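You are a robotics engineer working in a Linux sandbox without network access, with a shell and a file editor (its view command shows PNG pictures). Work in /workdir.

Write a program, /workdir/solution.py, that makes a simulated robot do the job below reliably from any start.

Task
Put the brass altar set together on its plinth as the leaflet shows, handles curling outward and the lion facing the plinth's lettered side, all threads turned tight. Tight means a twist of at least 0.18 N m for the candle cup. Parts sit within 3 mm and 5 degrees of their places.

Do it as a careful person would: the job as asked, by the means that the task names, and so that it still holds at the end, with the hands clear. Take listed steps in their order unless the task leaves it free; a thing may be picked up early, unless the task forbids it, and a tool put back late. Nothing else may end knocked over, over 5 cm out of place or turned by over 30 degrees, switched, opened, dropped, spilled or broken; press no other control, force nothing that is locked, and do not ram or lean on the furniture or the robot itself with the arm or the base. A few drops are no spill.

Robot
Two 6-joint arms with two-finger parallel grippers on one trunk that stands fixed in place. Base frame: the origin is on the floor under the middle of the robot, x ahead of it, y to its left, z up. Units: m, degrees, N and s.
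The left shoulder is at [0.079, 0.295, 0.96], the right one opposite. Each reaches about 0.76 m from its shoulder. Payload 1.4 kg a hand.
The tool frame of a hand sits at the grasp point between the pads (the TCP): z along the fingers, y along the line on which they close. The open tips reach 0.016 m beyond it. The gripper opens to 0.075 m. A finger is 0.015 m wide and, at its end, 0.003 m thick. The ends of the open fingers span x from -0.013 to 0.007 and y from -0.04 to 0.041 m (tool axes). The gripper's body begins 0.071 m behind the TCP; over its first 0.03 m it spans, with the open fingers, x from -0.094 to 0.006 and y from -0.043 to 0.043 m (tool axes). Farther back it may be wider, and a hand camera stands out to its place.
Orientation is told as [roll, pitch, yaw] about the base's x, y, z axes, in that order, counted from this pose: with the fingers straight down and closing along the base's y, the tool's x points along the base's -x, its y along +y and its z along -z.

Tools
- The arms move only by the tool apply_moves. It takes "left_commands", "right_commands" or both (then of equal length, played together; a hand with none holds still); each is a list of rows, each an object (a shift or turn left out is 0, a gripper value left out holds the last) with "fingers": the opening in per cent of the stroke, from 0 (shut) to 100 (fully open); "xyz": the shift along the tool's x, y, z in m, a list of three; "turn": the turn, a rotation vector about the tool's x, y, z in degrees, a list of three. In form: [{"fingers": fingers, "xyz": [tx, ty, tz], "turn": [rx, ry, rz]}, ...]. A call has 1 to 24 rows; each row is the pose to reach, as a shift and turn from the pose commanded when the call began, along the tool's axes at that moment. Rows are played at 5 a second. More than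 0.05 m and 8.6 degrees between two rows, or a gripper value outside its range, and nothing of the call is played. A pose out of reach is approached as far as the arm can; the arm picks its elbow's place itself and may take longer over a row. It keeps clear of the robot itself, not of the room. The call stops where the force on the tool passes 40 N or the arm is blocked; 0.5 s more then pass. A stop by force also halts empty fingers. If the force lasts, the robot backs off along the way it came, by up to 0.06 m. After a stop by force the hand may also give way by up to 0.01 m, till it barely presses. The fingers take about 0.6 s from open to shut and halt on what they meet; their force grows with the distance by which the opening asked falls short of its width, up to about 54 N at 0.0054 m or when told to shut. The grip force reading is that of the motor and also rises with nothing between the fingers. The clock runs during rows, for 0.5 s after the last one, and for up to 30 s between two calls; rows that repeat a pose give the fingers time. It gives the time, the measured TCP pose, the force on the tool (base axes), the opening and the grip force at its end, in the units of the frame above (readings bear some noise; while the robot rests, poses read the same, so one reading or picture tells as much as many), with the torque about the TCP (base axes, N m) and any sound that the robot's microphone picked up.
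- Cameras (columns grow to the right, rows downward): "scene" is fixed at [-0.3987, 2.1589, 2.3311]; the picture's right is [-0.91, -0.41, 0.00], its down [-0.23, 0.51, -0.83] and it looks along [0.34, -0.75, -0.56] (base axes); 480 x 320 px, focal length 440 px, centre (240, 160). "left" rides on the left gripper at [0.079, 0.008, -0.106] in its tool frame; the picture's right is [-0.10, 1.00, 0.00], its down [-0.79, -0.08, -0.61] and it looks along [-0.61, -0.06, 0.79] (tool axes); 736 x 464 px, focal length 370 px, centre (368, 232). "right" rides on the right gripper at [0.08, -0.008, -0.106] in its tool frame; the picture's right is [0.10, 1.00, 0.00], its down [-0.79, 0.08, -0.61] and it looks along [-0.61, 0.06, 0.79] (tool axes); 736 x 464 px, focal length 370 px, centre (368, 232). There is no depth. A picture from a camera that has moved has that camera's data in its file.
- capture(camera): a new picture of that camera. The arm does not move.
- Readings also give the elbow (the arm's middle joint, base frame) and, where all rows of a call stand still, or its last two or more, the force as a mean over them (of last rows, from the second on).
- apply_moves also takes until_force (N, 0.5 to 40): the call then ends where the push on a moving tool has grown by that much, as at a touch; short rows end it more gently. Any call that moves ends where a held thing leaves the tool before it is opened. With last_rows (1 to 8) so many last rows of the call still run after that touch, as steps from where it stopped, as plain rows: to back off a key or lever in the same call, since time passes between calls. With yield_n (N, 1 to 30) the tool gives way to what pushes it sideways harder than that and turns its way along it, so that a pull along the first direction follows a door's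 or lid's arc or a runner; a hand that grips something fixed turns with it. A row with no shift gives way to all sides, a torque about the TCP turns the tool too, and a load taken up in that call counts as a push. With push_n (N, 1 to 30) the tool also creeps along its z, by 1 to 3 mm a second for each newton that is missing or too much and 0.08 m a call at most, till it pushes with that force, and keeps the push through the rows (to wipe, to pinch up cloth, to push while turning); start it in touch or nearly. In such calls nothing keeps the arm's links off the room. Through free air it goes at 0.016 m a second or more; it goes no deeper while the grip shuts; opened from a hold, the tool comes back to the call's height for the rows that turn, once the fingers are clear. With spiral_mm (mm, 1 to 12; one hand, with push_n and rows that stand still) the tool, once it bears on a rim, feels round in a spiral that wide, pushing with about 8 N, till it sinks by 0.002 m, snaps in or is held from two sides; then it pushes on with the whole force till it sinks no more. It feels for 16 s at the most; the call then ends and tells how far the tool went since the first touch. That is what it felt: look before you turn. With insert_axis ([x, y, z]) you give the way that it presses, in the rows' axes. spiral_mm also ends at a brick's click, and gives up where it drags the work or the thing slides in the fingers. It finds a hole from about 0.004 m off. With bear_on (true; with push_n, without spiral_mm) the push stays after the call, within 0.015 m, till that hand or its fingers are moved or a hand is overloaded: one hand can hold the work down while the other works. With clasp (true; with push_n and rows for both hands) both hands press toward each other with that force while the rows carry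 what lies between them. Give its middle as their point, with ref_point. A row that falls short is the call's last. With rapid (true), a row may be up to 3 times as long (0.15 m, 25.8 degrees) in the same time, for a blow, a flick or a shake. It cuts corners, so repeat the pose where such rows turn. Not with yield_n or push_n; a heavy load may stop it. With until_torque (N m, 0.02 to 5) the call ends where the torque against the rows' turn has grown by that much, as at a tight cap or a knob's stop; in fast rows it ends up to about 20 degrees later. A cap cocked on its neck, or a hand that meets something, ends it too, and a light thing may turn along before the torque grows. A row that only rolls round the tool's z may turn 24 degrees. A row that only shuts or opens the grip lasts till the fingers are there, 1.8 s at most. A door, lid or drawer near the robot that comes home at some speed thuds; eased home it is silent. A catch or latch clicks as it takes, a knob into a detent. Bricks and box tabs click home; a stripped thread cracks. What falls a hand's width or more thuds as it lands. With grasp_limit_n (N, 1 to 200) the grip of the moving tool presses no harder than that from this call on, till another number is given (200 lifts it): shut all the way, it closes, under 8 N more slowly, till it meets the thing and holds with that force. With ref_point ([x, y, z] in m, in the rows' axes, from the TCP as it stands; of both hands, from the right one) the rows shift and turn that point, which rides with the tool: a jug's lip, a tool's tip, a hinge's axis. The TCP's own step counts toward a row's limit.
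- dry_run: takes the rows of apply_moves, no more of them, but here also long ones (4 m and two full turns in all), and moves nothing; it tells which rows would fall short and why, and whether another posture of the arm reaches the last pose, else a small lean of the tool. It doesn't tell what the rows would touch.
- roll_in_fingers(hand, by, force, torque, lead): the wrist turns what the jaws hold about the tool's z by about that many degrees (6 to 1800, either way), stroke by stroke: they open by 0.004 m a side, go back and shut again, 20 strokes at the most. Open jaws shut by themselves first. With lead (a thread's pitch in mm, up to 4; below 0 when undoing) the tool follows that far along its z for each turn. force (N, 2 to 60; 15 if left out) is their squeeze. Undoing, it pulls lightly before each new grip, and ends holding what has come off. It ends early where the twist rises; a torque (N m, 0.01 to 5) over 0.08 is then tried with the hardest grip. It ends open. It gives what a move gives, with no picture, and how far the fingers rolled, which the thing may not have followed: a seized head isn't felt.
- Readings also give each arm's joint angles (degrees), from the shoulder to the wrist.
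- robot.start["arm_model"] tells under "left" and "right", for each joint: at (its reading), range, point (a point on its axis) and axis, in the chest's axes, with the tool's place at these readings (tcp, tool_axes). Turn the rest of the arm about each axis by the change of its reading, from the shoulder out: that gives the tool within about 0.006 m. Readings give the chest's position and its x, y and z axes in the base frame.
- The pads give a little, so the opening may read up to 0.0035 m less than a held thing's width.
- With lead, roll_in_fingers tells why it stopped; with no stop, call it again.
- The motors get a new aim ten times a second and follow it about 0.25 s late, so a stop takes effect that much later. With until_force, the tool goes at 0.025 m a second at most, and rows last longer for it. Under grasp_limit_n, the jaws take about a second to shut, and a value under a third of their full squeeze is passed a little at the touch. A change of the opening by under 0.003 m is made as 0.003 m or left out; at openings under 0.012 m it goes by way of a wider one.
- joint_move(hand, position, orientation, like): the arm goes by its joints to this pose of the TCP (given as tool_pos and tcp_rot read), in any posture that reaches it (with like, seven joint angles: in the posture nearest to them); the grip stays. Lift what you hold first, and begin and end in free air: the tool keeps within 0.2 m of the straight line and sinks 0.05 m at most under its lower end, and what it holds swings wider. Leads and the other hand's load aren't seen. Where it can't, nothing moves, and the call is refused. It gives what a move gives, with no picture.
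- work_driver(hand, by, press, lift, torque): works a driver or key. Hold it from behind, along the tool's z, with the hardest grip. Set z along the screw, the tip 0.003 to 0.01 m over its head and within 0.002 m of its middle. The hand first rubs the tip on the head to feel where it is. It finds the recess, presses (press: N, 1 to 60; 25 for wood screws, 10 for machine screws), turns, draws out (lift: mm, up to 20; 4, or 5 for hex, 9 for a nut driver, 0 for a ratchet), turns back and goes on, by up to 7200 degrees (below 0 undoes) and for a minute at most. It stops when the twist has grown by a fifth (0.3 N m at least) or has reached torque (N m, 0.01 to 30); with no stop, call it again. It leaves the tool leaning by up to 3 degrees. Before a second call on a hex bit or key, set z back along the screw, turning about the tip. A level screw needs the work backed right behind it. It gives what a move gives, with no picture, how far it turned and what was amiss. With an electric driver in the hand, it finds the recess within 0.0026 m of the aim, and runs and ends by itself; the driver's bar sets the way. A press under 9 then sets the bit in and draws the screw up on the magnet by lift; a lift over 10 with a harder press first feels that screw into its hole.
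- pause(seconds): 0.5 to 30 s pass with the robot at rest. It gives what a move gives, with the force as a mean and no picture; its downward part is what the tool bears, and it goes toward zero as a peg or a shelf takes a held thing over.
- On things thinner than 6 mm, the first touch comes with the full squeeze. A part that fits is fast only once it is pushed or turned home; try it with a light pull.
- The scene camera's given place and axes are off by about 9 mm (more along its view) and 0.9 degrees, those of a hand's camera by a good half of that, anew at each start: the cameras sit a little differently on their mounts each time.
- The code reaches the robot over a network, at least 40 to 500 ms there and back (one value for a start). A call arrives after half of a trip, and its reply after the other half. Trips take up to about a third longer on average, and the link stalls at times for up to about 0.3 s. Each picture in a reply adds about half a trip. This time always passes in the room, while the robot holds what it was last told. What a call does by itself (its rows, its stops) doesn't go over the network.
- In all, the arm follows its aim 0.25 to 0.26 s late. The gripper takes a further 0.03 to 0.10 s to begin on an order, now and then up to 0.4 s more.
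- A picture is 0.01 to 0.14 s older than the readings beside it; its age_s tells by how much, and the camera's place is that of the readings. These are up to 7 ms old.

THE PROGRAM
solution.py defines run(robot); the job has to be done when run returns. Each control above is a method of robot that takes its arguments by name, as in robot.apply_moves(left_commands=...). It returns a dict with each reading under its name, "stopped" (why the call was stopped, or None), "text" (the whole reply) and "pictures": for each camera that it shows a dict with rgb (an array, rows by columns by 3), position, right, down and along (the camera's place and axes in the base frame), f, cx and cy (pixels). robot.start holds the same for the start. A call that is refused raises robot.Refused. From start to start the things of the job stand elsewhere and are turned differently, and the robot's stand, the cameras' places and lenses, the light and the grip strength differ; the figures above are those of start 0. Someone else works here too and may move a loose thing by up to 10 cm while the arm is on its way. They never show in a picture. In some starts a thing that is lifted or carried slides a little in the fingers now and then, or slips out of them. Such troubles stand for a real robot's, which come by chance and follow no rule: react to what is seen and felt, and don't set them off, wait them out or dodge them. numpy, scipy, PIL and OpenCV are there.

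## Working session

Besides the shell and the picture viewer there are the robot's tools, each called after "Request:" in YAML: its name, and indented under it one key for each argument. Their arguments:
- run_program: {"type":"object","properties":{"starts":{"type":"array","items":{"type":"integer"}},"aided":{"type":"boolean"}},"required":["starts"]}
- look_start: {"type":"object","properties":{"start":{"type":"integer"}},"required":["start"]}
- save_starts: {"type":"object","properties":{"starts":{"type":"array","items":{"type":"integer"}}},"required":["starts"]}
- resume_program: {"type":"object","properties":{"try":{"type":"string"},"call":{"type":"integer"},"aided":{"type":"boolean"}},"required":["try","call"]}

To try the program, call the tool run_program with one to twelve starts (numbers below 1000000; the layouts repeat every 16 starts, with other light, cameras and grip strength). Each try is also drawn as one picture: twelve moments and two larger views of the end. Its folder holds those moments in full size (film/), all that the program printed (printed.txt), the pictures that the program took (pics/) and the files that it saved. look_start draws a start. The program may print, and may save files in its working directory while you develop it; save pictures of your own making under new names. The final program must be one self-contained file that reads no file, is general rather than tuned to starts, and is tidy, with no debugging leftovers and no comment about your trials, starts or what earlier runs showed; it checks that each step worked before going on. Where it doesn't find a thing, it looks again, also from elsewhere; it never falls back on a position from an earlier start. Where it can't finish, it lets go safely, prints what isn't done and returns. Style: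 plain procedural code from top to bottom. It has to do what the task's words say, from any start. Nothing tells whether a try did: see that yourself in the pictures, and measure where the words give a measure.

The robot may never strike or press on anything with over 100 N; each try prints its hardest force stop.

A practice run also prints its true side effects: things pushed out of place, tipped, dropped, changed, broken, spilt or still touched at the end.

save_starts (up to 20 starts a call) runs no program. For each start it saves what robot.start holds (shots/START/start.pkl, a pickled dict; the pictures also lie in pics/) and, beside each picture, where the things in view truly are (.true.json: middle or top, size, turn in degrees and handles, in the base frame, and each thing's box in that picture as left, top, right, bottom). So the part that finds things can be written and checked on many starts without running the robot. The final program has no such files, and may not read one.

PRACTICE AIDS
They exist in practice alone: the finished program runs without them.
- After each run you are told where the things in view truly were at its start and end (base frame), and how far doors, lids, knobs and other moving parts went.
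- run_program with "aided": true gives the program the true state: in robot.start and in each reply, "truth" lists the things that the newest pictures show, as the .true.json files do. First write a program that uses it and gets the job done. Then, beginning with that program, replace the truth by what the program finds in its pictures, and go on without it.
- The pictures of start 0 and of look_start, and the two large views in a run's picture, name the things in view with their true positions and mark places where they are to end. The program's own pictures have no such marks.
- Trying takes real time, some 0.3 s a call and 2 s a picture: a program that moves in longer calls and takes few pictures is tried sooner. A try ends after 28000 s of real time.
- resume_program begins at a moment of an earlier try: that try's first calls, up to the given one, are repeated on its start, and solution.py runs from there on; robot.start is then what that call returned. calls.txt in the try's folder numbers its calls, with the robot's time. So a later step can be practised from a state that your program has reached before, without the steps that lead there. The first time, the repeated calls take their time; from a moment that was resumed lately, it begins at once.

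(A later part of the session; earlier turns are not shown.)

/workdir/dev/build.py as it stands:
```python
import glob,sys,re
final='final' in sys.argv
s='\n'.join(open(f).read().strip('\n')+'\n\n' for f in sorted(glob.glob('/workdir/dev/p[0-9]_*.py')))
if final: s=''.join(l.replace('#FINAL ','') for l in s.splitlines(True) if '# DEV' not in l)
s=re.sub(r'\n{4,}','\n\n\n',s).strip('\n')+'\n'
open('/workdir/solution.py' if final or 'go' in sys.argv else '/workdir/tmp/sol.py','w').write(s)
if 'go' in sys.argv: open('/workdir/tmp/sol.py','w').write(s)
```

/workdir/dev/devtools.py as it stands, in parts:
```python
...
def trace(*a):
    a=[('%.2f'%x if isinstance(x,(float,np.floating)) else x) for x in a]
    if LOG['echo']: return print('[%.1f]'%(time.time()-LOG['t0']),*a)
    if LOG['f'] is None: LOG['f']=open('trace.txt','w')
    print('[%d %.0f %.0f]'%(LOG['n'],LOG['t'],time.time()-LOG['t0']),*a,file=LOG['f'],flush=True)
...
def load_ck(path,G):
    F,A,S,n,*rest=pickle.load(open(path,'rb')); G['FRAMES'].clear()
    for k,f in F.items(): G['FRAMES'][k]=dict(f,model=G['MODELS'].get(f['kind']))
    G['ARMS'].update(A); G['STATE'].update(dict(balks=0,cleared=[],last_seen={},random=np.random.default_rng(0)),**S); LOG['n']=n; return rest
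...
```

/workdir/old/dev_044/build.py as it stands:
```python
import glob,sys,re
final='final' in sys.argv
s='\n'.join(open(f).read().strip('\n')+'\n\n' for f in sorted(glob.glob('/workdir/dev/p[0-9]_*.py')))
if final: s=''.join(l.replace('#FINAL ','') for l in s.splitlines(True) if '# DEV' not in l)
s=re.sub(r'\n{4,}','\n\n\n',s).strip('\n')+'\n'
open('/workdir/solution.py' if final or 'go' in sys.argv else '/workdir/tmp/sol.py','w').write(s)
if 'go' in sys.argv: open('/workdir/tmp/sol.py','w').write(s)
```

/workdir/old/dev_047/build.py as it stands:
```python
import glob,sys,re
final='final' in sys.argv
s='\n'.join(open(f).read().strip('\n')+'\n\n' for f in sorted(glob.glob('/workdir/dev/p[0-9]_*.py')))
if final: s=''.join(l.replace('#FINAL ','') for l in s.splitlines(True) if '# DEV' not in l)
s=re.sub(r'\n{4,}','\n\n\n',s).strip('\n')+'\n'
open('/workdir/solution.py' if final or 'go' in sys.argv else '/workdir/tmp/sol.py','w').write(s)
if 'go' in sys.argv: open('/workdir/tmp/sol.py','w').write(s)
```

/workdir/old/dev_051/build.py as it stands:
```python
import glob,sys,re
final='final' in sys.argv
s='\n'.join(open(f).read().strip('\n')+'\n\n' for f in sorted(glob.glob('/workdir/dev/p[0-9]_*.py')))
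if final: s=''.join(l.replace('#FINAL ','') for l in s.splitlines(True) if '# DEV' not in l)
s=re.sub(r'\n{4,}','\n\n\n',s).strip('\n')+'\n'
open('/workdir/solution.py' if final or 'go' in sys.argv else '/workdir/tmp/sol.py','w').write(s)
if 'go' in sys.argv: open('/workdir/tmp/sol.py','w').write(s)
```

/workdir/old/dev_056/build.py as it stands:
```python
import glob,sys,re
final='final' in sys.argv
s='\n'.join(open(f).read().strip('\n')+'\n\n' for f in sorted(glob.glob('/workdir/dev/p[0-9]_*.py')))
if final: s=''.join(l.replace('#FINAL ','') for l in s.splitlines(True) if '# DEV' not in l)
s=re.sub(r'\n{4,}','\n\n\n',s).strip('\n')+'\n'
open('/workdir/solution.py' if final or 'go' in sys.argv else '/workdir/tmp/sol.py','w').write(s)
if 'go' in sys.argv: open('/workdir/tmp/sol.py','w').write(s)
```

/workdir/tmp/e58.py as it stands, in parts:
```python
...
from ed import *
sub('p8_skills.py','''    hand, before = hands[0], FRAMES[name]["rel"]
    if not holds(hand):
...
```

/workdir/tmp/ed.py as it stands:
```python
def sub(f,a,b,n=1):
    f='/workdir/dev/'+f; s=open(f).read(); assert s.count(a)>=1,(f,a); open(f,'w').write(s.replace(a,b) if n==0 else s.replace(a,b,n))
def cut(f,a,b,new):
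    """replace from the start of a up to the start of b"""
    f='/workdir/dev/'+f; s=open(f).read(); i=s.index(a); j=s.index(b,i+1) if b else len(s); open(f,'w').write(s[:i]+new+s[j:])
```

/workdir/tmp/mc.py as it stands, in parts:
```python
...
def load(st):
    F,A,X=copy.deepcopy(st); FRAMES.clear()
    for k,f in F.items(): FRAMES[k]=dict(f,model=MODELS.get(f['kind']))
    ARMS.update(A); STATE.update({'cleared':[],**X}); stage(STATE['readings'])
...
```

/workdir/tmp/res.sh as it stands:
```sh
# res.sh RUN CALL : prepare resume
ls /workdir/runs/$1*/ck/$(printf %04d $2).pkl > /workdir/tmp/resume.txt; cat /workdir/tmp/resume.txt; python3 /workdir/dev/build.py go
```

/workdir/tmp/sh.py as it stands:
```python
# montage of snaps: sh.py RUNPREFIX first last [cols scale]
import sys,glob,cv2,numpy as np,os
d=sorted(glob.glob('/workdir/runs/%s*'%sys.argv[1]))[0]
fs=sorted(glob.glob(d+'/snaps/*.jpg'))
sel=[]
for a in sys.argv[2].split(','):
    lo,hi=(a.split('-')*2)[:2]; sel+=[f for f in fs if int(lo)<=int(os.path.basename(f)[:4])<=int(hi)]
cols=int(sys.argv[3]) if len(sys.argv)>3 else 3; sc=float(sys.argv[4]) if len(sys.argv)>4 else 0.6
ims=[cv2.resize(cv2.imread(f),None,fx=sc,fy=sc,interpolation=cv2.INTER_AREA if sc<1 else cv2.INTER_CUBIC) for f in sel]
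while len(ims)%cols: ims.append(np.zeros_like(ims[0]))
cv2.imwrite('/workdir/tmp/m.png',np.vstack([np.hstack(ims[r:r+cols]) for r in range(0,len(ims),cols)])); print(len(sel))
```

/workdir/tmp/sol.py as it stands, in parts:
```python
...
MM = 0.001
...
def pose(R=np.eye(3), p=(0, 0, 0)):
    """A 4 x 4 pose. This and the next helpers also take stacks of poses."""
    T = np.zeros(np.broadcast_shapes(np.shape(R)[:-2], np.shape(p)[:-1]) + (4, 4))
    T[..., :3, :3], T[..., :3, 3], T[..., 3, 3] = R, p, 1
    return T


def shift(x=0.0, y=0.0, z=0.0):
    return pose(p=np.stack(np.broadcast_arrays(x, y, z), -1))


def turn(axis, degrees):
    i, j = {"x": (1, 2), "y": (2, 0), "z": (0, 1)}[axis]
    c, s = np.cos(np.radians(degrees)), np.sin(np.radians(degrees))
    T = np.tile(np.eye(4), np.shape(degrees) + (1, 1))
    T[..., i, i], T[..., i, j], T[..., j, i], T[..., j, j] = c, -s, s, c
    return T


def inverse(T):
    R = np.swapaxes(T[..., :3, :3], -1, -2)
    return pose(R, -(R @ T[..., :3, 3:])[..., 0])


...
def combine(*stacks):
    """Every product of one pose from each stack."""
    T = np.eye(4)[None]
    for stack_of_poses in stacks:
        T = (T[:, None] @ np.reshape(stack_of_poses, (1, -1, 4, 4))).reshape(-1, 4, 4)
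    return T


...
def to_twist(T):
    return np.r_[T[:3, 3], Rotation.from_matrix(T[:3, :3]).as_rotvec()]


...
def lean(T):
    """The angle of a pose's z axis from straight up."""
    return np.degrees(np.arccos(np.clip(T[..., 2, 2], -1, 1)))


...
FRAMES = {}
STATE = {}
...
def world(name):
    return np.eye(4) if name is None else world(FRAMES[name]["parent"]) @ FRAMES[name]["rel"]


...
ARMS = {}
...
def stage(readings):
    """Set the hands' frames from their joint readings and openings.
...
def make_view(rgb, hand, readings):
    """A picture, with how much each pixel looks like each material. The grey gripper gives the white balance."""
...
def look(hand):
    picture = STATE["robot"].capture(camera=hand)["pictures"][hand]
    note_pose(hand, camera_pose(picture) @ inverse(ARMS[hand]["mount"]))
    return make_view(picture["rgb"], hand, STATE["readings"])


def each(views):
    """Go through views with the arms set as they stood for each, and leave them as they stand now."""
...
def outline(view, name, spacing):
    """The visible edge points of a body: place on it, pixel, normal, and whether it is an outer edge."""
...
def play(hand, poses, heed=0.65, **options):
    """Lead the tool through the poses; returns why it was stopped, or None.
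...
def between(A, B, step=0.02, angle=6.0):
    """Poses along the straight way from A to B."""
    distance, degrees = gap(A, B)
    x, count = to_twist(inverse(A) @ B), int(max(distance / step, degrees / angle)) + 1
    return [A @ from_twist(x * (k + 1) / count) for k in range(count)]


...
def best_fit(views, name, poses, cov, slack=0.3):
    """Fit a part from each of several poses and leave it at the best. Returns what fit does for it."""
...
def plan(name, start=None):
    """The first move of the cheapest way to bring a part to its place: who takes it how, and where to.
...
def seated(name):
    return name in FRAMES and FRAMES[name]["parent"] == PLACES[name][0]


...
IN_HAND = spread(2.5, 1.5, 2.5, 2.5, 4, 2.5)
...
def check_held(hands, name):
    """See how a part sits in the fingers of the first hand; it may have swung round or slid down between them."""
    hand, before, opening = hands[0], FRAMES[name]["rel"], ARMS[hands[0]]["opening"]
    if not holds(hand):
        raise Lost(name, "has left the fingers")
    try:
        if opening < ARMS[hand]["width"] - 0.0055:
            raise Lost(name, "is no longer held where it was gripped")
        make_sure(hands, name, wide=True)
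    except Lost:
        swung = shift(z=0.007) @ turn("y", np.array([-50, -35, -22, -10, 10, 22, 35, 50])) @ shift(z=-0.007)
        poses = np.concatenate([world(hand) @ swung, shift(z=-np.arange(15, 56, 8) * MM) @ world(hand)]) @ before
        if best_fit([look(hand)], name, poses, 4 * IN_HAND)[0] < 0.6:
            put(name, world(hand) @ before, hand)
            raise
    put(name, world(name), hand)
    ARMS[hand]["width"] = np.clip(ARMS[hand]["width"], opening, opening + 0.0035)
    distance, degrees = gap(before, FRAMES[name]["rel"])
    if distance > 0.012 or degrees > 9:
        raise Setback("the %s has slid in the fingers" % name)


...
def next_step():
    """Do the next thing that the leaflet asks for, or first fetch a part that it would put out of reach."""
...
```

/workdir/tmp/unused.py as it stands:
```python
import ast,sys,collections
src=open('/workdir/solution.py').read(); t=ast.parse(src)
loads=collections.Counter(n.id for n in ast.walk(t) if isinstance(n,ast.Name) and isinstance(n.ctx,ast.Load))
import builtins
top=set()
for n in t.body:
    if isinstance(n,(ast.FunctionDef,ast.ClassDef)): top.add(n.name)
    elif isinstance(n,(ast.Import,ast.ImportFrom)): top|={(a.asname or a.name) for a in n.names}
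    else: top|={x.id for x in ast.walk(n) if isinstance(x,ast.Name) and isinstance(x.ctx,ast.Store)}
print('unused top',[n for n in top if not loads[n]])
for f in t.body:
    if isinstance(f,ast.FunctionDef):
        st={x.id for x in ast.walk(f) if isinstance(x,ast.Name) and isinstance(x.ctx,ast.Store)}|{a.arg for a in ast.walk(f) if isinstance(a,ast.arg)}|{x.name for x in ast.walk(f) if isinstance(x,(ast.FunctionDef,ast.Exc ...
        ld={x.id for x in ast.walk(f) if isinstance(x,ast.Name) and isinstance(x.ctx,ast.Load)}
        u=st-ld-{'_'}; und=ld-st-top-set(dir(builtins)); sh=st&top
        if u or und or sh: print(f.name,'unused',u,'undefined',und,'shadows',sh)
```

```bash
cd /workdir && grep -h " closed " runs/05[16]_*/trace.txt runs/04[78]_*/trace.txt | awk '{d=$6-$5; k=$6; if(!(k in mx)||d>mx[k])mx[k]=d; n[k]++} END{for(k in mx)print k,n[k],mx[k]}' | sort -n; cat > tmp/exp.py <<'EOF'
import pickle
_A=pickle.load(open('/workdir/runs/056_start91/ck/0312.pkl','rb'))[1]
ARMS['right']['aimed']=_A['right']['aimed']
trace('before', world('right')[:3,3]*1e3, STATE['reply']['right_ft_force'])
play('right', between(world('right'), shift(z=0.035) @ world('right'), 0.012), heed=0)
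trace('after', world('right')[:3,3]*1e3, STATE['reply']['right_ft_force'])
for _ in range(6):
    try: next_step()
    except Setback as e: trace('SETBACK', e); print(e)
    if seated('candlestick 1'): break
EOF
touch tmp/exp_on; bash tmp/res.sh 056_start91 312; grep -n "^312 \|^311 \|^313 " runs/056_start91/calls.txt
```

```text
7.00 8 1.4
8.00 74 1.8
9.00 28 2
10.00 4 0.8
14.00 52 1
15.00 8 1.1
15.60 11 0.3
20.00 57 2.7
23.80 111 2.5
24.00 22 1.3
25.00 63 0.5
29.50 1073 1.2
37.00 4 1
45.00 2 1
57.00 63 2.5
58.00 66 2.8
/workdir/runs/056_start91/ck/0312.pkl
311:311 499.3 s capture
312:312 505.5 s apply_moves
313:313 506.8 s apply_moves
```

Request:
resume_program:
  try: "056_start91"
  call: 312

```text
start 91: the program ran to its end; ended at 610 s after 40 calls; force stops 0; side effects: none; picture: runs/057_start91/film.png
truly, at the start (base frame, m): wooden plinth middle [0.478, 0.179, 0.757], turned -85.0 degrees; brass censer middle [0.664, 0.507, 0.788], turned 155.0 degrees; copper ash cup middle [0.339, 0.346, 0.763], turned 91.0 degrees; lion lid middle [0.507, 0.465, 0.771], turned -171.0 degrees; curled handle middle [0.331, 0.033, 0.747], turned -131.0 degrees; brass candlestick middle [0.6, -0.128, 0.806], turned 10.0 degrees; drip pan middle [0.653, 0.156, 0.748], turned 173.0 degrees; curled handle middle [0.362, 0.434, 0.747], turned -153.0 degrees; brass candlestick middle [0.638, -0.269, 0.806], turned 48.0 degrees; drip pan middle [0.441, -0.222, 0.748], turned 22.0 degrees; candle cup middle [0.321, 0.286, 0.755], turned 54.0 degrees; candle cup middle [0.495, -0.104, 0.755], turned 4.0 degrees
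truly, at the end (base frame, m): wooden plinth middle [0.477, 0.179, 0.757], turned -85.0 degrees; brass censer middle [0.476, 0.179, 0.815], turned -86.0 degrees; copper ash cup middle [0.476, 0.179, 0.853], turned -10.0 degrees; lion lid middle [0.475, 0.179, 0.899], turned -86.0 degrees; curled handle middle [0.481, 0.125, 0.86], turned -86.0 degrees; brass candlestick middle [0.6, -0.128, 0.806], turned 10.0 degrees; drip pan middle [0.653, 0.156, 0.748], turned 173.0 degrees; curled handle middle [0.472, 0.234, 0.86], turned 95.0 degrees; brass candlestick middle [0.324, -0.075, 0.806], turned 92.0 degrees; drip pan middle [0.441, -0.222, 0.748], turned 22.0 degrees; candle cup middle [0.321, 0.286, 0.755], turned 54.0 degrees; candle cup middle [0.495, -0.104, 0.755], turned 4.0 degrees
the candlestick 1 is not where it should be
the candlestick 1 is not where it should be
the candlestick 1 is not where it should be
the candlestick 1 is not where it should be
the candlestick 1 is not where it should be
the candlestick 1 is not where it should be
Not done: candlestick 1, candlestick 2, drip pan 1, drip pan 2, candle cup 1, candle cup 2
```

```bash
cd /workdir && cut -c1-260 runs/057_start91/trace.txt | head -16; tail -32 runs/057_start91/trace.txt | cut -c1-140; head -3 runs/057_start91/calls.log; python3 tmp/sh.py 057_start91 313-316 2 1.0; ls runs/057_start91/pics | head -20
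```

```text
[312 0 607] before [504.99  60.84 875.24] [-2.2, -1.5, 9.5]
[313 513 620] after [505.17  59.9  907.13] [-1.1, -1.3, -5.0]
[313 513 620] CK candlestick 1
[314 513 625]   see [0.63 0.62 0.67 0.66] censer 0.58/234 ash cup 0.88/22 handle 1 0.86/32 handle 2 0.67/25 lid 0.79/121 drip pan 2 0.92/35 candlestick 1 0.19/285 plinth 0.69/32 rings 0.77/107 [-0.09  0.41  0.13  0.1   0.18 -0.27] [ 3.87  0.48  1.6   1.78  1.0
[315 513 636]   see [0.63 0.62 0.69 0.65] censer 0.64/236 ash cup 0.66/22 handle 1 0.86/32 handle 2 0.68/28 lid 0.78/122 drip pan 2 0.93/38 candlestick 1 0.20/289 plinth 0.69/30 rings 0.72/111 [-0.1   0.38  0.15  0.12  0.2  -0.22] [ 4.23  0.94  2.74  1.77  0.7
[316 513 645] SETBACK the candlestick 1 is not where it should be
[316 513 645] CK candlestick 1
[317 513 654]   see [0.65 0.62 0.61 0.6 ] censer 0.63/235 ash cup 0.75/21 handle 1 0.83/32 handle 2 0.68/28 lid 0.78/126 drip pan 2 0.90/39 candlestick 1 0.14/264 plinth 0.70/72 rings 0.72/106 [-0.13  0.32  0.15  0.15  0.17 -0.26] [-0.58 -0.91  0.22  1.55 -1.8
[318 513 665]   see [0.61 0.62 0.6  0.61] censer 0.62/235 ash cup 0.80/22 handle 1 0.86/32 handle 2 0.68/26 lid 0.80/124 drip pan 2 0.92/33 candlestick 1 0.13/288 plinth 0.69/32 rings 0.70/100 [-0.13  0.33  0.14  0.13  0.17 -0.27] [ 5.53  0.04  3.26  2.1  -1.4
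[319 513 673] SETBACK the candlestick 1 is not where it should be
[319 513 673] CK candlestick 1
[320 513 681]   see [0.64 0.6  0.6  0.61] censer 0.63/233 ash cup 0.79/21 handle 1 0.91/31 handle 2 0.65/27 lid 0.79/123 drip pan 2 0.91/40 candlestick 1 0.14/269 plinth 0.68/69 rings 0.68/98 [-0.11  0.37  0.1   0.12  0.2  -0.25] [-0.52 -0.61 -0.31  1.39 -2.32
[321 513 691]   see [0.62 0.58 0.58 0.58] censer 0.64/234 ash cup 0.83/21 handle 1 0.91/31 handle 2 0.61/27 lid 0.72/121 drip pan 2 0.93/39 candlestick 1 0.14/266 plinth 0.67/69 rings 0.68/99 [-0.11  0.36  0.11  0.11  0.21 -0.26] [-0.39 -0.76 -0.03  1.41 -1.18
[322 513 700] SETBACK the candlestick 1 is not where it should be
[322 513 700] CK candlestick 1
[323 513 709]   see [0.66 0.6  0.6  0.61] censer 0.64/234 ash cup 0.79/21 handle 1 0.88/31 handle 2 0.65/27 lid 0.76/124 drip pan 2 0.90/38 candlestick 1 0.16/268 plinth 0.68/71 rings 0.70/94 [-0.11  0.38  0.11  0.08  0.21 -0.25] [-0.16 -0.7  -0.15  1.69 -1.12
[321 513 691]   see [0.62 0.58 0.58 0.58] censer 0.64/234 ash cup 0.83/21 handle 1 0.91/31 handle 2 0.61/27 lid 0.72/121 drip pan 2 0.93/39 
[322 513 700] SETBACK the candlestick 1 is not where it should be
[322 513 700] CK candlestick 1
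[323 513 709]   see [0.66 0.6  0.6  0.61] censer 0.64/234 ash cup 0.79/21 handle 1 0.88/31 handle 2 0.65/27 lid 0.76/124 drip pan 2 0.90/38 
[324 513 720]   see [0.66 0.61 0.61 0.6 ] censer 0.65/231 ash cup 0.68/22 handle 1 0.88/31 handle 2 0.65/28 lid 0.74/120 drip pan 2 0.90/38 
[325 513 729] SETBACK the candlestick 1 is not where it should be
[325 513 729] CK candlestick 1
[326 513 739]   see [0.68 0.62 0.6  0.62] censer 0.65/234 ash cup 0.83/21 handle 1 0.91/30 handle 2 0.68/28 lid 0.79/122 drip pan 2 0.91/40 
[327 513 754]   see [0.67 0.62 0.61 0.61] censer 0.65/235 ash cup 0.83/21 handle 1 0.91/31 handle 2 0.65/27 lid 0.75/125 drip pan 2 0.93/39 
[328 513 762] SETBACK the candlestick 1 is not where it should be
[328 513 762] CK candlestick 1
[329 513 770]   see [0.65 0.6  0.62 0.58] censer 0.65/236 ash cup 0.79/21 handle 1 0.88/31 handle 2 0.65/27 lid 0.75/120 drip pan 2 0.90/39 
[330 513 781]   see [0.65 0.62 0.59 0.59] censer 0.63/237 ash cup 0.84/22 handle 1 0.88/30 handle 2 0.58/27 lid 0.76/120 drip pan 2 0.90/39 
[331 513 789] SETBACK the candlestick 1 is not where it should be
[332 588 795]   miss right 191.53 6.91 0.86 2.01
[332 588 795]   lower [-3.66 -6.84 58.98] 0.00 0.87 [2.1, 1.4, -3.6]
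[333 589 796]   lower [-2.34 -4.03 55.89] 0.41 0.74 [-2.5, -1.8, -2.2]
[334 590 797]   lower [ 0.02 -0.79 55.45] 1.76 0.34 [0.8, -0.5, -1.6]
[335 591 798]   lower [ 0.    0.15 53.13] 0.56 0.26 [-0.2, -0.7, -2.6]
[336 592 799]   lower [ 1.23  0.8  50.4 ] -0.45 0.19 [-2.7, -1.2, -2.9]
[337 593 800]   lower [ 0.72  0.69 48.71] 0.08 0.18 [-0.7, 1.0, -2.1]
[338 594 801]   lower [ 1.06  0.59 48.37] 0.10 0.29 [-0.6, 1.2, -2.1]
[339 595 802]   lower [ 1.    0.72 48.46] 0.55 0.27 [1.1, 1.5, -2.8]
[340 596 803]   lower [ 0.9   0.72 48.36] 0.57 0.27 [0.1, 1.1, -1.8]
[341 596 804]   lower [ 0.9   0.72 48.36] 0.69 0.27 [0.4, 0.1, -2.3]
[342 597 806]   lower [ 1.11  0.61 48.36] 0.75 0.27 [-0.4, 0.3, -1.1]
[343 598 807]   lower [ 0.81  0.9  48.45] 0.86 0.26 [-1.2, -1.0, -3.1]
[344 599 808]   lower [ 0.42  0.35 48.21] 0.59 0.05 [-0.7, -0.8, -3.4]
[345 600 809]   lower [ 0.09  0.64 47.45] 1.77 0.16 [0.2, -0.3, 2.7]
[346 601 810]   lower [ 0.6   2.35 47.19] 3.51 0.48 [-0.7, -1.5, 2.8]
[347 602 811]   lower [ 1.44  2.42 47.03] 4.34 0.68 [-1.0, -0.8, 4.3]
[352 610 818]   miss right 486.64 0.72 0.42 0.09
313 right 3 [-1.1, -1.3, -5.0] [0.12, -0.08, 0.02] [37.2, 40.2, 0.0, 75.0, 21.0, 80.6, -11.5] 0.0229 
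332 right 8 [2.1, 1.4, -3.6] [0.08, 0.02, 0.01] [36.1, 8.2, 0.0, 132.6, -1.3, 70.3, -23.8] 0.0229 
333 right 1 [-2.5, -1.8, -2.2] [0.1, -0.04, -0.02] [36.3, 9.2, 0.0, 132.4, -2.1, 70.2, -23.7] 0.0229 
2
353_right.json
353_right.png
354_right.json
354_right.png
355_right.json
355_right.png
357_right.json
357_right.png
358_right.json
358_right.png
359_right.json
359_right.png
360_right.json
360_right.png
361_right.json
361_right.png
362_right.json
362_right.png
363_right.json
363_right.png
```

View /workdir/tmp/m.png

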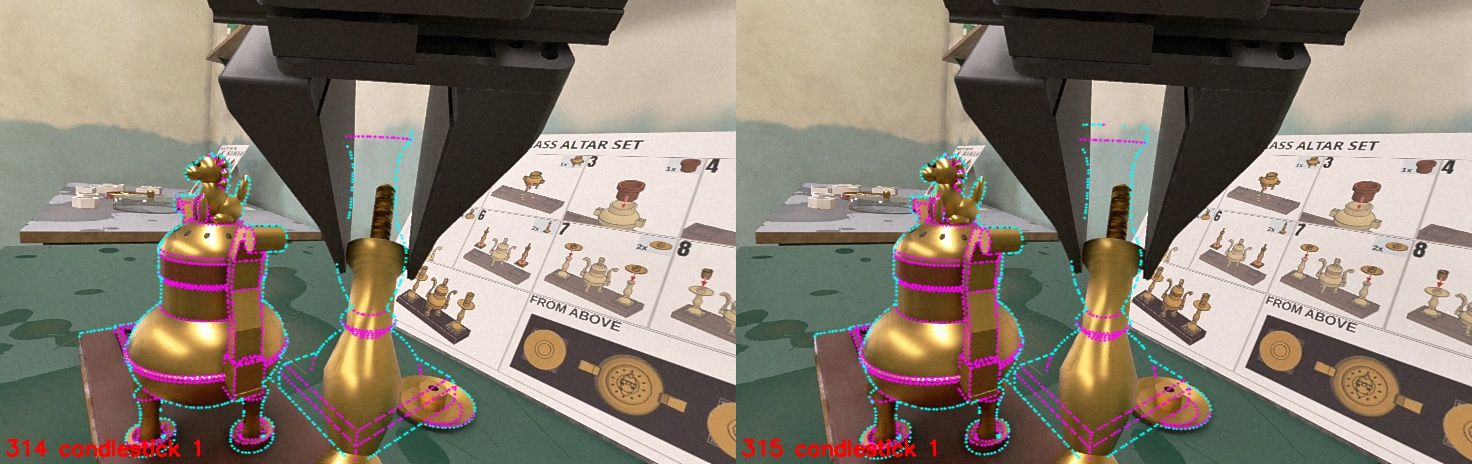

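```bash
cd /workdir && rm -f tmp/exp_on; cat > tmp/t59.py <<'EOF'
import sys,glob,cv2; sys.path.insert(0,'tmp')
from mc import *
f='runs/057_start91/obs/0314.pkl'
F,A,X,n,vs,focus,(wide,cov)=pickle.load(open(f,'rb'))
devtools.load_ck(f,vars(S)); stage(STATE['readings']); h='right'
v=make_view(cv2.imdecode(vs[0][0],1),h,vs[0][2]); before=FRAMES[focus]['rel'].copy(); W=world(focus)
print('lean',lean(W),'tool tilt',180-lean(world(h)))
for dz in range(31,56,8):
  for a in (-12,0,12):
    t0=time.time()
    T=world(h)@shift(z=0.007)@turn('y',a)@shift(z=-0.007)@inverse(world(h))@shift(z=-dz*MM)@W
    r=best_fit([dict(v)],focus,[T],4*IN_HAND); x=to_twist(inverse(W)@world(focus))
    print(dz,a,np.round(r,2),(x[:3]*1e3).round(1),np.degrees(x[3:]).round(1),'lean %.1f'%lean(world(focus)),round(time.time()-t0,2))
EOF
cp tmp/sol.py tmp/sol_b.py; SOL=tmp/sol_b.py python3 tmp/t59.py
```

```text
lean 5.270429639074975 tool tilt 44.53977749571479
31 -12 [  0.42 262.     0.29] [ 13.5 -10.7 -44.4] [-7.6 -9.4  1.3] lean 17.1 0.16
31 0 [  0.49 252.     0.39] [ -1.8   5.5 -45.7] [ 1.8 -0.5 -0.1] lean 4.1 0.13
31 12 [  0.59 217.     0.55] [-18.2  21.6 -42.5] [15.  13.  -0.3] lean 14.8 0.1
39 -12 [  0.44 254.     0.3 ] [ 14.2 -11.4 -45.7] [-7.  -8.6  1.2] lean 16.1 0.14
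39 0 [  0.46 251.     0.36] [ -1.7   5.2 -46.7] [ 2.3  0.1 -0.1] lean 3.3 0.13
39 12 [  0.56 222.     0.48] [-17.7  21.3 -43.2] [15.5 13.4 -0.3] lean 15.4 0.12
47 -12 [  0.42 252.     0.29] [ 15.1 -12.7 -47. ] [-6.6 -8.2  0.5] lean 15.5 0.16
47 0 [  0.46 238.     0.38] [ -2.3   5.4 -51.1] [ 7.7  6.  -0.3] lean 4.6 0.14
47 12 [  0.56 217.     0.55] [-16.8  20.  -45.3] [15.7 13.9 -0.4] lean 15.9 0.11
55 -12 [  0.4 270.    0.3] [ 15.8 -10.2 -52.3] [-0.9 -3.9  0.3] lean 8.4 0.16
55 0 [  0.43 232.     0.32] [ -3.    5.5 -52. ] [ 6.   4.4 -0.3] lean 2.3 0.14
55 12 [  0.56 217.     0.54] [-16.3  19.5 -45.8] [15.4 13.6 -0.3] lean 15.4 0.11
```

```bash
cd /workdir && cat > tmp/e59.py <<'EOF'
import sys; sys.path.insert(0,'tmp')
from ed import *
sub('p8_skills.py','''        swung = shift(z=0.007) @ turn("y", np.array([-50, -35, -22, -10, 10, 22, 35, 50])) @ shift(z=-0.007)
        poses = np.concatenate([world(hand) @ swung, shift(z=-np.arange(15, 56, 8) * MM) @ world(hand)]) @ before
        if best_fit([look(hand)], name, poses, 4 * IN_HAND)[0] < 0.6:
''','''        swung = shift(z=0.007) @ turn("y", np.array([-50, -35, -22, -10, 0, 10, 22, 35, 50])) @ shift(z=-0.007)
        slid = pose(p=-np.outer([0, 15, 30, 45], world(hand)[2, :3]) * MM)
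        if best_fit([look(hand)], name, combine(world(hand), swung, slid, before), 4 * IN_HAND)[0] < 0.6:
''')
EOF
python3 tmp/e59.py && python3 dev/build.py && cp tmp/sol.py tmp/sol_b.py && cat > tmp/t59.py <<'EOF'
import sys,glob,cv2; sys.path.insert(0,'tmp')
from mc import *
import mc
def bf(*a,_f=S.best_fit,**k):
    r=_f(*a,**k); print('  best_fit',np.round(r,2)); return r
S.best_fit=bf
for f in ('runs/057_start91/obs/0314.pkl','runs/057_start91/obs/0320.pkl'):
    F,A,X,n,vs,focus,(wide,cov)=pickle.load(open(f,'rb'))
    devtools.load_ck(f,vars(S)); stage(STATE['readings']); h='right'
    S.look=lambda hand: make_view(cv2.imdecode(vs[0][0],1),h,vs[0][2]); W=world(focus)
    for k in range(2):
        t0=time.time()
        try: S.check_held([h],focus); r='ok'
        except Setback as e: r=str(e)
        x=to_twist(inverse(W)@world(focus)); print(r,(x[:3]*1e3).round(1),np.degrees(x[3:]).round(1),'lean %.1f'%lean(world(focus)),round(time.time()-t0,2))
    m=plan(focus); print(m['cost'],m['to'])
v=S.look(h); im=v['rgb'][:,:,::-1].copy()
for v in each([v]):
    l=outline(v,focus,4)
    for u in l['u']: cv2.circle(im,tuple(np.int32(u*16)),12,(255,255,0),-1,cv2.LINE_AA,4)
cv2.imwrite('tmp/m.png',im[::-1,::-1])
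EOF
SOL=tmp/sol_b.py python3 tmp/t59.py
```

```text
  best_fit [  0.89 185.     0.87]
the candlestick 1 has slid in the fingers [-40.7  44.7 -26.8] [28.7 26.6 -0.6] lean 34.1 14.57
ok [-41.1  45.7 -28.8] [28.7 27.  -0.5] lean 34.3 3.51
0.3062598565858348 place
  best_fit [  0.84 186.     0.83]
the candlestick 1 has slid in the fingers [-40.9  44.7 -26.6] [28.9 27.  -0.7] lean 34.2 12.19
ok [-41.2  45.3 -28.3] [28.8 27.2 -0.6] lean 34.3 3.5
0.3096452003150747 place
```

View /workdir/tmp/m.png

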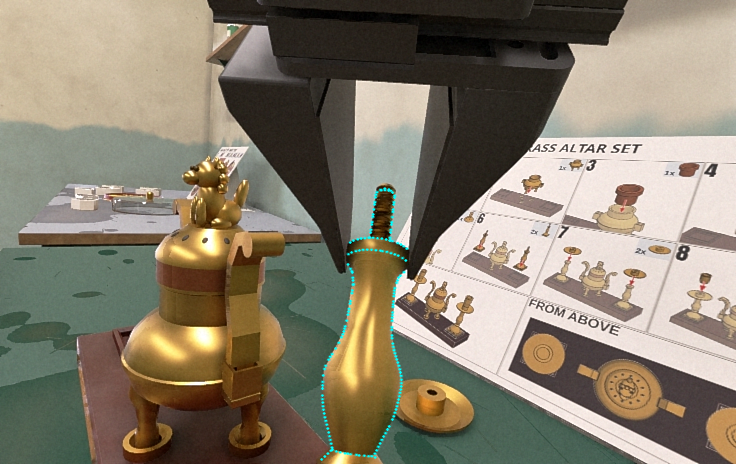

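```bash
cd /workdir && touch tmp/exp_on; bash tmp/res.sh 056_start91 312
```

```text
/workdir/runs/056_start91/ck/0312.pkl
```

Request:
resume_program:
  try: "056_start91"
  call: 312

```text
start 91: the program ran to its end; ended at 608 s after 41 calls; force stops 0; side effects: none; picture: runs/058_start91/film.png
truly, at the start (base frame, m): wooden plinth middle [0.478, 0.179, 0.757], turned -85.0 degrees; brass censer middle [0.664, 0.507, 0.788], turned 155.0 degrees; copper ash cup middle [0.339, 0.346, 0.763], turned 91.0 degrees; lion lid middle [0.507, 0.465, 0.771], turned -171.0 degrees; curled handle middle [0.331, 0.033, 0.747], turned -131.0 degrees; brass candlestick middle [0.6, -0.128, 0.806], turned 10.0 degrees; drip pan middle [0.653, 0.156, 0.748], turned 173.0 degrees; curled handle middle [0.362, 0.434, 0.747], turned -153.0 degrees; brass candlestick middle [0.638, -0.269, 0.806], turned 48.0 degrees; drip pan middle [0.441, -0.222, 0.748], turned 22.0 degrees; candle cup middle [0.321, 0.286, 0.755], turned 54.0 degrees; candle cup middle [0.495, -0.104, 0.755], turned 4.0 degrees
truly, at the end (base frame, m): wooden plinth middle [0.477, 0.179, 0.757], turned -85.0 degrees; brass censer middle [0.476, 0.179, 0.815], turned -86.0 degrees; copper ash cup middle [0.476, 0.179, 0.853], turned -10.0 degrees; lion lid middle [0.475, 0.179, 0.899], turned -86.0 degrees; curled handle middle [0.481, 0.125, 0.86], turned -86.0 degrees; brass candlestick middle [0.6, -0.128, 0.806], turned 10.0 degrees; drip pan middle [0.653, 0.156, 0.748], turned 173.0 degrees; curled handle middle [0.472, 0.234, 0.86], turned 95.0 degrees; brass candlestick middle [0.489, 0.049, 0.833], turned 96.0 degrees; drip pan middle [0.441, -0.222,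 0.748], turned 22.0 degrees; candle cup middle [0.321, 0.286, 0.755], turned 54.0 degrees; candle cup middle [0.495, -0.104, 0.755], turned 4.0 degrees
the candlestick 1 has slid in the fingers
the candlestick 1 has slid in the fingers
Not done: candlestick 2, drip pan 1, drip pan 2, candle cup 1, candle cup 2
```

```bash
cd /workdir && rm -f tmp/exp_on; cut -c1-170 runs/058_start91/trace.txt | grep -v "  see" | head -50; grep "  see" runs/058_start91/trace.txt | sed -E 's/.*(candlestick 1 [0-9.\/]+).*\[([^]]*)\]$/\1 \2/'; python3 tmp/sh.py 058_start91 330-360 2 0.8
```

```text
[312 0 14] before [504.99  60.84 875.24] [-2.2, -1.5, 9.5]
[313 513 29] after [505.07  59.3  907.23] [1.1, 0.3, -4.6]
[313 513 29] CK candlestick 1
[316 513 54] SETBACK the candlestick 1 has slid in the fingers
[316 513 54] CK candlestick 1
[317 513 63] MOVE candlestick 1 right place 0.31 25.00 44.44 78.77
[318 533 71]   watch 1.42 0.30 [-0.39  0.64  0.66] 0.02
[319 539 78]   miss left 454.70 2.02 0.23 0.35
[321 539 86] SETBACK the candlestick 1 has slid in the fingers
[321 539 86] CK candlestick 1
[322 539 98] MOVE candlestick 1 right place 0.27 25.00 76.40 75.92
[323 556 108]   miss left 452.13 4.33 0.36 0.46
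[324 557 110]   watch 1.23 0.25 [-0.39  0.64  0.66] 0.02
[326 566 122]   miss left 490.58 2.44 0.31 0.36
[331 573 141]   lower [ 0.64  1.27 20.52] 0.00 0.46 [-2.1, -1.3, -2.0]
[332 576 144]   lower [-1.28 -0.3  16.1 ] -0.92 0.24 [-1.9, -0.6, -1.2]
[333 577 145]   lower [-1.64 -0.25 12.65] -1.91 0.44 [-0.6, -1.8, -2.4]
[334 578 146]   lower [-1.71 -1.16  9.71] -1.89 0.67 [-1.5, -0.4, -1.6]
[335 579 147]   lower [-0.24  0.46  9.17] -1.08 0.29 [-1.0, -1.1, -1.0]
[336 580 148]   lower [ 0.16 -0.21  7.96] 0.25 0.21 [0.8, -0.3, -2.7]
[337 581 149]   lower [0.01 0.01 5.98] 0.26 0.17 [-0.8, 0.1, -2.2]
[338 582 150]   lower [-0.7  -0.79  3.78] 0.07 0.17 [0.8, 0.3, -2.2]
[339 582 151]   lower [-0.07  0.25  2.71] 1.00 0.19 [-2.1, -1.6, 0.5]
[340 583 153]   lower [-0.37  1.82  2.66] 2.94 0.50 [-0.5, -1.5, 0.7]
[341 584 154]   lower [1.09 1.82 2.61] 4.46 0.78 [-1.9, -0.8, 1.0]
[342 587 160]   lower [0.62 1.9  1.35] 3.24 0.45 [0.0, -0.4, -2.2]
[345 588 165] seated? [ 0.24 -1.45  2.34] 1.72
[350 594 176] PLACED candlestick 1
[350 594 176]   misfit candlestick 1 [ 0.33 -1.    0.15] 0.52
[352 604 184]   miss left 476.71 3.04 0.23 0.39
[353 608 187]   miss right 593.03 4.74 0.99 0.53
candlestick 1 0.19/292  3.78  0.89  3.08  1.82 -0.09 -0.31
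candlestick 1 0.12/266 -0.93 -0.77  0.23  1.95 -1.07 -0.71
candlestick 1 0.84/186 -0.04  0.02  0.05  0.05  0.    0.  
candlestick 1 0.77/363 -0.49 -0.5   4.16  8.36 -3.9   1.75
candlestick 1 0.76/197 -0.35  0.4  -0.19 -0.06  1.25  0.18
candlestick 1 0.80/458  0.03 -0.66  0.3   1.17 -1.22  0.03
candlestick 1 0.80/461  0.22  0.15 -0.01  0.22 -0.05  0.13
candlestick 1 0.80/388  0.6   0.28 -2.49  0.26  1.97  0.21
candlestick 1 0.85/355  0.25  0.23 -2.2   0.96 -1.29  0.17
6
```

View /workdir/tmp/m.png

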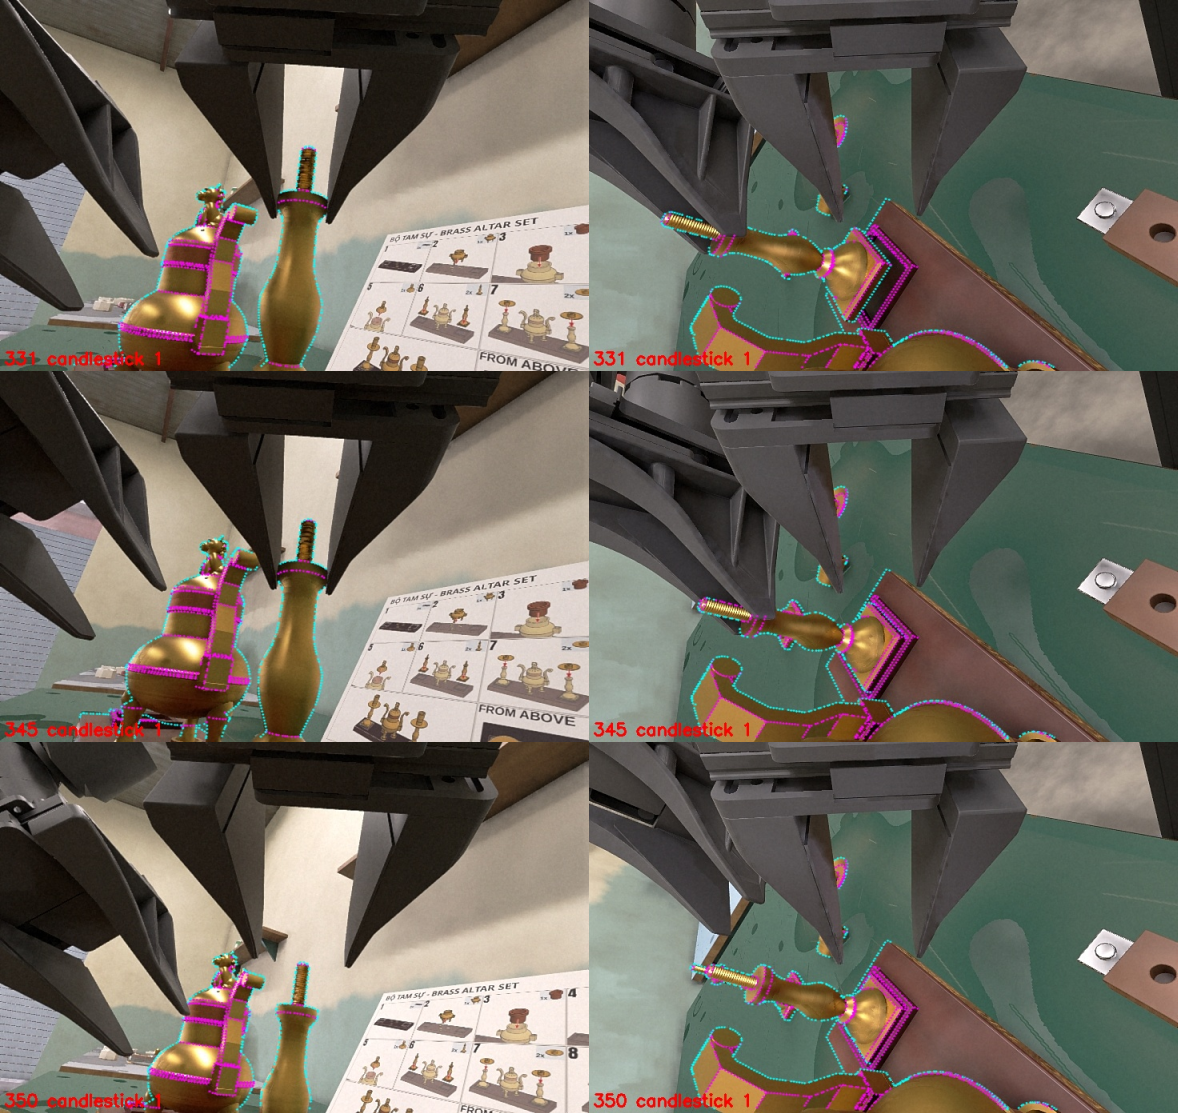

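```bash
cd /workdir; python3 dev/build.py final && rm -rf old/dev_059 && cp -r dev old/dev_059 && wc -l solution.py && python3 tmp/unused.py; awk 'length>120' solution.py | wc -l; grep -nE "DEV|FINAL|trace|devtools|open\(|pickle|snap\(|dump\(|checkpoint|truth|Spy" solution.py; sed -n 1,32p solution.py; tail -16 solution.py; grep -nE "^\s*#" solution.py | grep -v -- "-----" | cut -c1-150
```

```text
2413 solution.py
unused top ['run']
shift unused set() undefined set() shadows {'z'}
turn unused set() undefined set() shadows {'c'}
polygon_distance unused set() undefined set() shadows {'a', 'b'}
profile_distance unused set() undefined set() shadows {'z'}
lathe unused set() undefined set() shadows {'a', 'z'}
moulding unused set() undefined set() shadows {'a', 'z'}
rectangle unused set() undefined set() shadows {'a', 'b'}
spheroid unused set() undefined set() shadows {'a'}
stack unused set() undefined set() shadows {'z', 'd'}
build_model unused set() undefined set() shadows {'a', 'b'}
model_distance unused set() undefined set() shadows {'d'}
blocked unused set() undefined set() shadows {'a', 'd', 'b'}
plinth_solids unused set() undefined set() shadows {'a'}
ring_solids unused set() undefined set() shadows {'a'}
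censer_solids unused set() undefined set() shadows {'a'}
lid_solids unused set() undefined set() shadows {'a'}
add_frame unused set() undefined set() shadows {'name'}
lineage unused set() undefined set() shadows {'name'}
world unused set() undefined set() shadows {'name'}
centre_of unused set() undefined set() shadows {'name'}
put unused set() undefined set() shadows {'name'}
nudge unused set() undefined set() shadows {'name'}
spread unused set() undefined set() shadows {'z'}
bodies unused set() undefined set() shadows {'name'}
with_riders unused set() undefined set() shadows {'name'}
obstacles unused set() undefined set() shadows {'name'}
held unused set() undefined set() shadows {'name'}
joint_angles unused set() undefined set() shadows {'a', 'c', 'b'}
snapshot unused set() undefined set() shadows {'name'}
roll_back unused set() undefined set() shadows {'name'}
set_up_arms unused set() undefined set() shadows {'name'}
ramp unused set() undefined set() shadows {'a', 'b'}
paint_of unused set() undefined set() shadows {'name'}
cover unused set() undefined set() shadows {'name'}
outline unused set() undefined set() shadows {'name'}
edge_candidates unused set() undefined set() shadows {'a', 'c', 'b', 'name'}
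pixel_motion unused set() undefined set() shadows {'name'}
nudge_all unused set() undefined set() shadows {'name'}
seek unused set() undefined set() shadows {'name'}
fit unused set() undefined set() shadows {'name'}
hand_spheres unused set() undefined set() shadows {'z'}
arm_spheres unused set() undefined set() shadows {'z'}
room_from_things unused set() undefined set() shadows {'name'}
room_between unused set() undefined set() shadows {'d'}
joint_path unused set() undefined set() shadows {'a', 'b'}
missing unused set() undefined set() shadows {'name'}
hidden_in unused set() undefined set() shadows {'name'}
best_fit unused set() undefined set() shadows {'name'}
settle_heading unused set() undefined set() shadows {'name'}
guesses_from unused set() undefined set() shadows {'name'}
vacant unused set() undefined set() shadows {'c', 'name'}
identify unused set() undefined set() shadows {'name'}
lay_down unused set() undefined set() shadows {'name'}
known unused set() undefined set() shadows {'name'}
calibrate unused set() undefined set() shadows {'name'}
snug unused set() undefined set() shadows {'z'}
grasps_of unused set() undefined set() shadows {'z'}
grasps_on unused set() undefined set() shadows {'name'}
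lift_for unused set() undefined set() shadows {'name'}
stance_costs unused set() undefined set() shadows {'name'}
station_costs unused set() undefined set() shadows {'name'}
free_spots unused set() undefined set() shadows {'name'}
nearest_rest unused set() undefined set() shadows {'name'}
meeting unused set() undefined set() shadows {'a', 'b', 'name'}
best_handover unused set() undefined set() shadows {'name'}
goal_of unused set() undefined set() shadows {'name'}
taking_costs unused set() undefined set() shadows {'name'}
plan unused set() undefined set() shadows {'name'}
past_front unused set() undefined set() shadows {'name'}
neighbours unused set() undefined set() shadows {'name'}
can_take unused set() undefined set() shadows {'name'}
plan_ahead unused set() undefined set() shadows {'name'}
pressing_poses unused set() undefined set() shadows {'name'}
drawing_stroke unused set() undefined set() shadows {'name'}
seated unused set() undefined set() shadows {'name'}
pair_off unused set() undefined set() shadows {'name'}
best_stroke unused set() undefined set() shadows {'name'}
looseness unused set() undefined set() shadows {'name'}
observe unused set() undefined set() shadows {'name'}
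amiss unused set() undefined set() shadows {'name'}
make_sure unused set() undefined set() shadows {'name'}
approach unused set() undefined set() shadows {'name'}
grip_on unused set() undefined set() shadows {'name'}
take unused set() undefined set() shadows {'name'}
check_held unused set() undefined set() shadows {'name'}
release unused set() undefined set() shadows {'name'}
tool_for unused set() undefined set() shadows {'name'}
lower unused set() undefined set() shadows {'a', 'name'}
set_down unused set() undefined set() shadows {'name'}
draw_nearer unused set() undefined set() shadows {'name'}
height_at_rest unused set() undefined set() shadows {'name'}
height_over_place unused set() undefined set() shadows {'name'}
proper_pose unused set() undefined set() shadows {'name'}
sits_well unused set() undefined set() shadows {'name'}
count_as_seated unused set() undefined set() shadows {'name'}
seat unused set() undefined set() shadows {'name'}
round_cup unused set() undefined set() shadows {'name'}
swing unused set() undefined set() shadows {'name'}
tighten unused set() undefined set() shadows {'name'}
screw_tight unused set() undefined set() shadows {'name'}
forget unused set() undefined set() shadows {'name'}
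put_away unused set() undefined set() shadows {'name'}
confirm unused set() undefined set() shadows {'name'}
review unused set() undefined set() shadows {'name'}
uncover unused set() undefined set() shadows {'name'}
carry_out unused set() undefined set() shadows {'name'}
make_way unused set() undefined set() shadows {'name'}
unfinished unused set() undefined set() shadows {'name'}
next_step unused set() undefined set() shadows {'name'}
0
import cv2
import numpy as np
from scipy.interpolate import CubicSpline
from scipy.linalg import block_diag
from scipy.ndimage import map_coordinates
from scipy.spatial import ConvexHull, cKDTree
from scipy.spatial.transform import Rotation

# ---------------------------------------------------------------- geometry

MM = 0.001
UP = np.array([0.0, 0.0, 1.0])


def unit(v):
    v = np.asarray(v, float)
    return v / (np.linalg.norm(v, axis=-1, keepdims=True) + 1e-12)


def pose(R=np.eye(3), p=(0, 0, 0)):
    """A 4 x 4 pose. This and the next helpers also take stacks of poses."""
    T = np.zeros(np.broadcast_shapes(np.shape(R)[:-2], np.shape(p)[:-1]) + (4, 4))
    T[..., :3, :3], T[..., :3, 3], T[..., 3, 3] = R, p, 1
    return T


def shift(x=0.0, y=0.0, z=0.0):
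    return pose(p=np.stack(np.broadcast_arrays(x, y, z), -1))


def turn(axis, degrees):
    i, j = {"x": (1, 2), "y": (2, 0), "z": (0, 1)}[axis]
    """Set down what the hands still hold, and draw both arms back."""
    for action, hand in [(put_away, hand) for hand in SIDES if held(hand)] + [(park, hand) for hand in SIDES]:
        try:
            action(hand)
        except Exception as trouble:
            print("Setback:", trouble)


def run(robot):
    build_models()
    STATE.update(failures=[], cleared=[], last_seen={}, tight=set(), doubted=set(), surveys=0,
                 random=np.random.default_rng(0))
    if get_bearings(robot):
        assemble()
    withdraw()
    print("Not done: " + ", ".join(unfinished()) if unfinished() else "The altar set is put together.")
315:# A finger's cross-sections in the tool frame: z, x from and to, inner and outer face.
319:# Kind: its solids, the step of its distance grid, and its material.
339:# How many turns about its own axis leave a kind of part as it was; a round one is tried in 24.
343:# In the leaflet's order: each part, what it sits on, its pose there, and how far it is lowered into it.
607:# Polished metal takes on the colours of what it mirrors.
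1369:# Where a hand looks from: ahead of and outward from its shoulder, and the azimuth and tilt of its fingers.
1400:# For each kind of part, in mm: the point between the pads, frames whose y the fingers may close along, the width there
1401:# (None for a bent stem), the places (x, z) on the pads that may take it, and a cost for grips that hold less well.
2098:# The twist that counts as tight, in N m: read twice in a row, or once.
2100:# A stroke is aimed this much too low, so that the candlestick's foot stays down in its frame.
```

```bash
cd /workdir && python3 - <<'EOF'
p='dev/p1_geometry.py'; s=open(p).read()
head='''"""Put the brass altar set together on its plinth, in the leaflet's order.

The parts are found by fitting their shapes to the hand cameras' pictures, which also calibrate the arms. Each part is
gripped, set down or passed to the other hand where one grip will not do, and lowered into its place while both cameras
watch; the candle cups are screwed tight. Every step is checked, and after a setback the table is looked over anew.
"""

'''
if not s.startswith('"""'): open(p,'w').write(head+s)
EOF
sed -i "s/^\(.*print(.*shadows.*\)$/\1/" tmp/unused.py; python3 dev/build.py final && rm -rf old/dev_059 && cp -r dev old/dev_059 && cp solution.py old/final_059.py && head -9 solution.py && awk 'length>120' solution.py | wc -l && python3 -c "import ast;ast.parse(open('solution.py').read())" && python3 tmp/unused.py | grep -v "unused set() undefined set()"; ls tmp/exp_on 2>&1
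```

```text
"""Put the brass altar set together on its plinth, in the leaflet's order.

The parts are found by fitting their shapes to the hand cameras' pictures, which also calibrate the arms. Each part is
gripped, set down or passed to the other hand where one grip will not do, and lowered into its place while both cameras
watch; the candle cups are screwed tight. Every step is checked, and after a setback the table is looked over anew.
"""

import cv2
import numpy as np
0
unused top ['run']
ls: cannot access 'tmp/exp_on': No such file or directory
```

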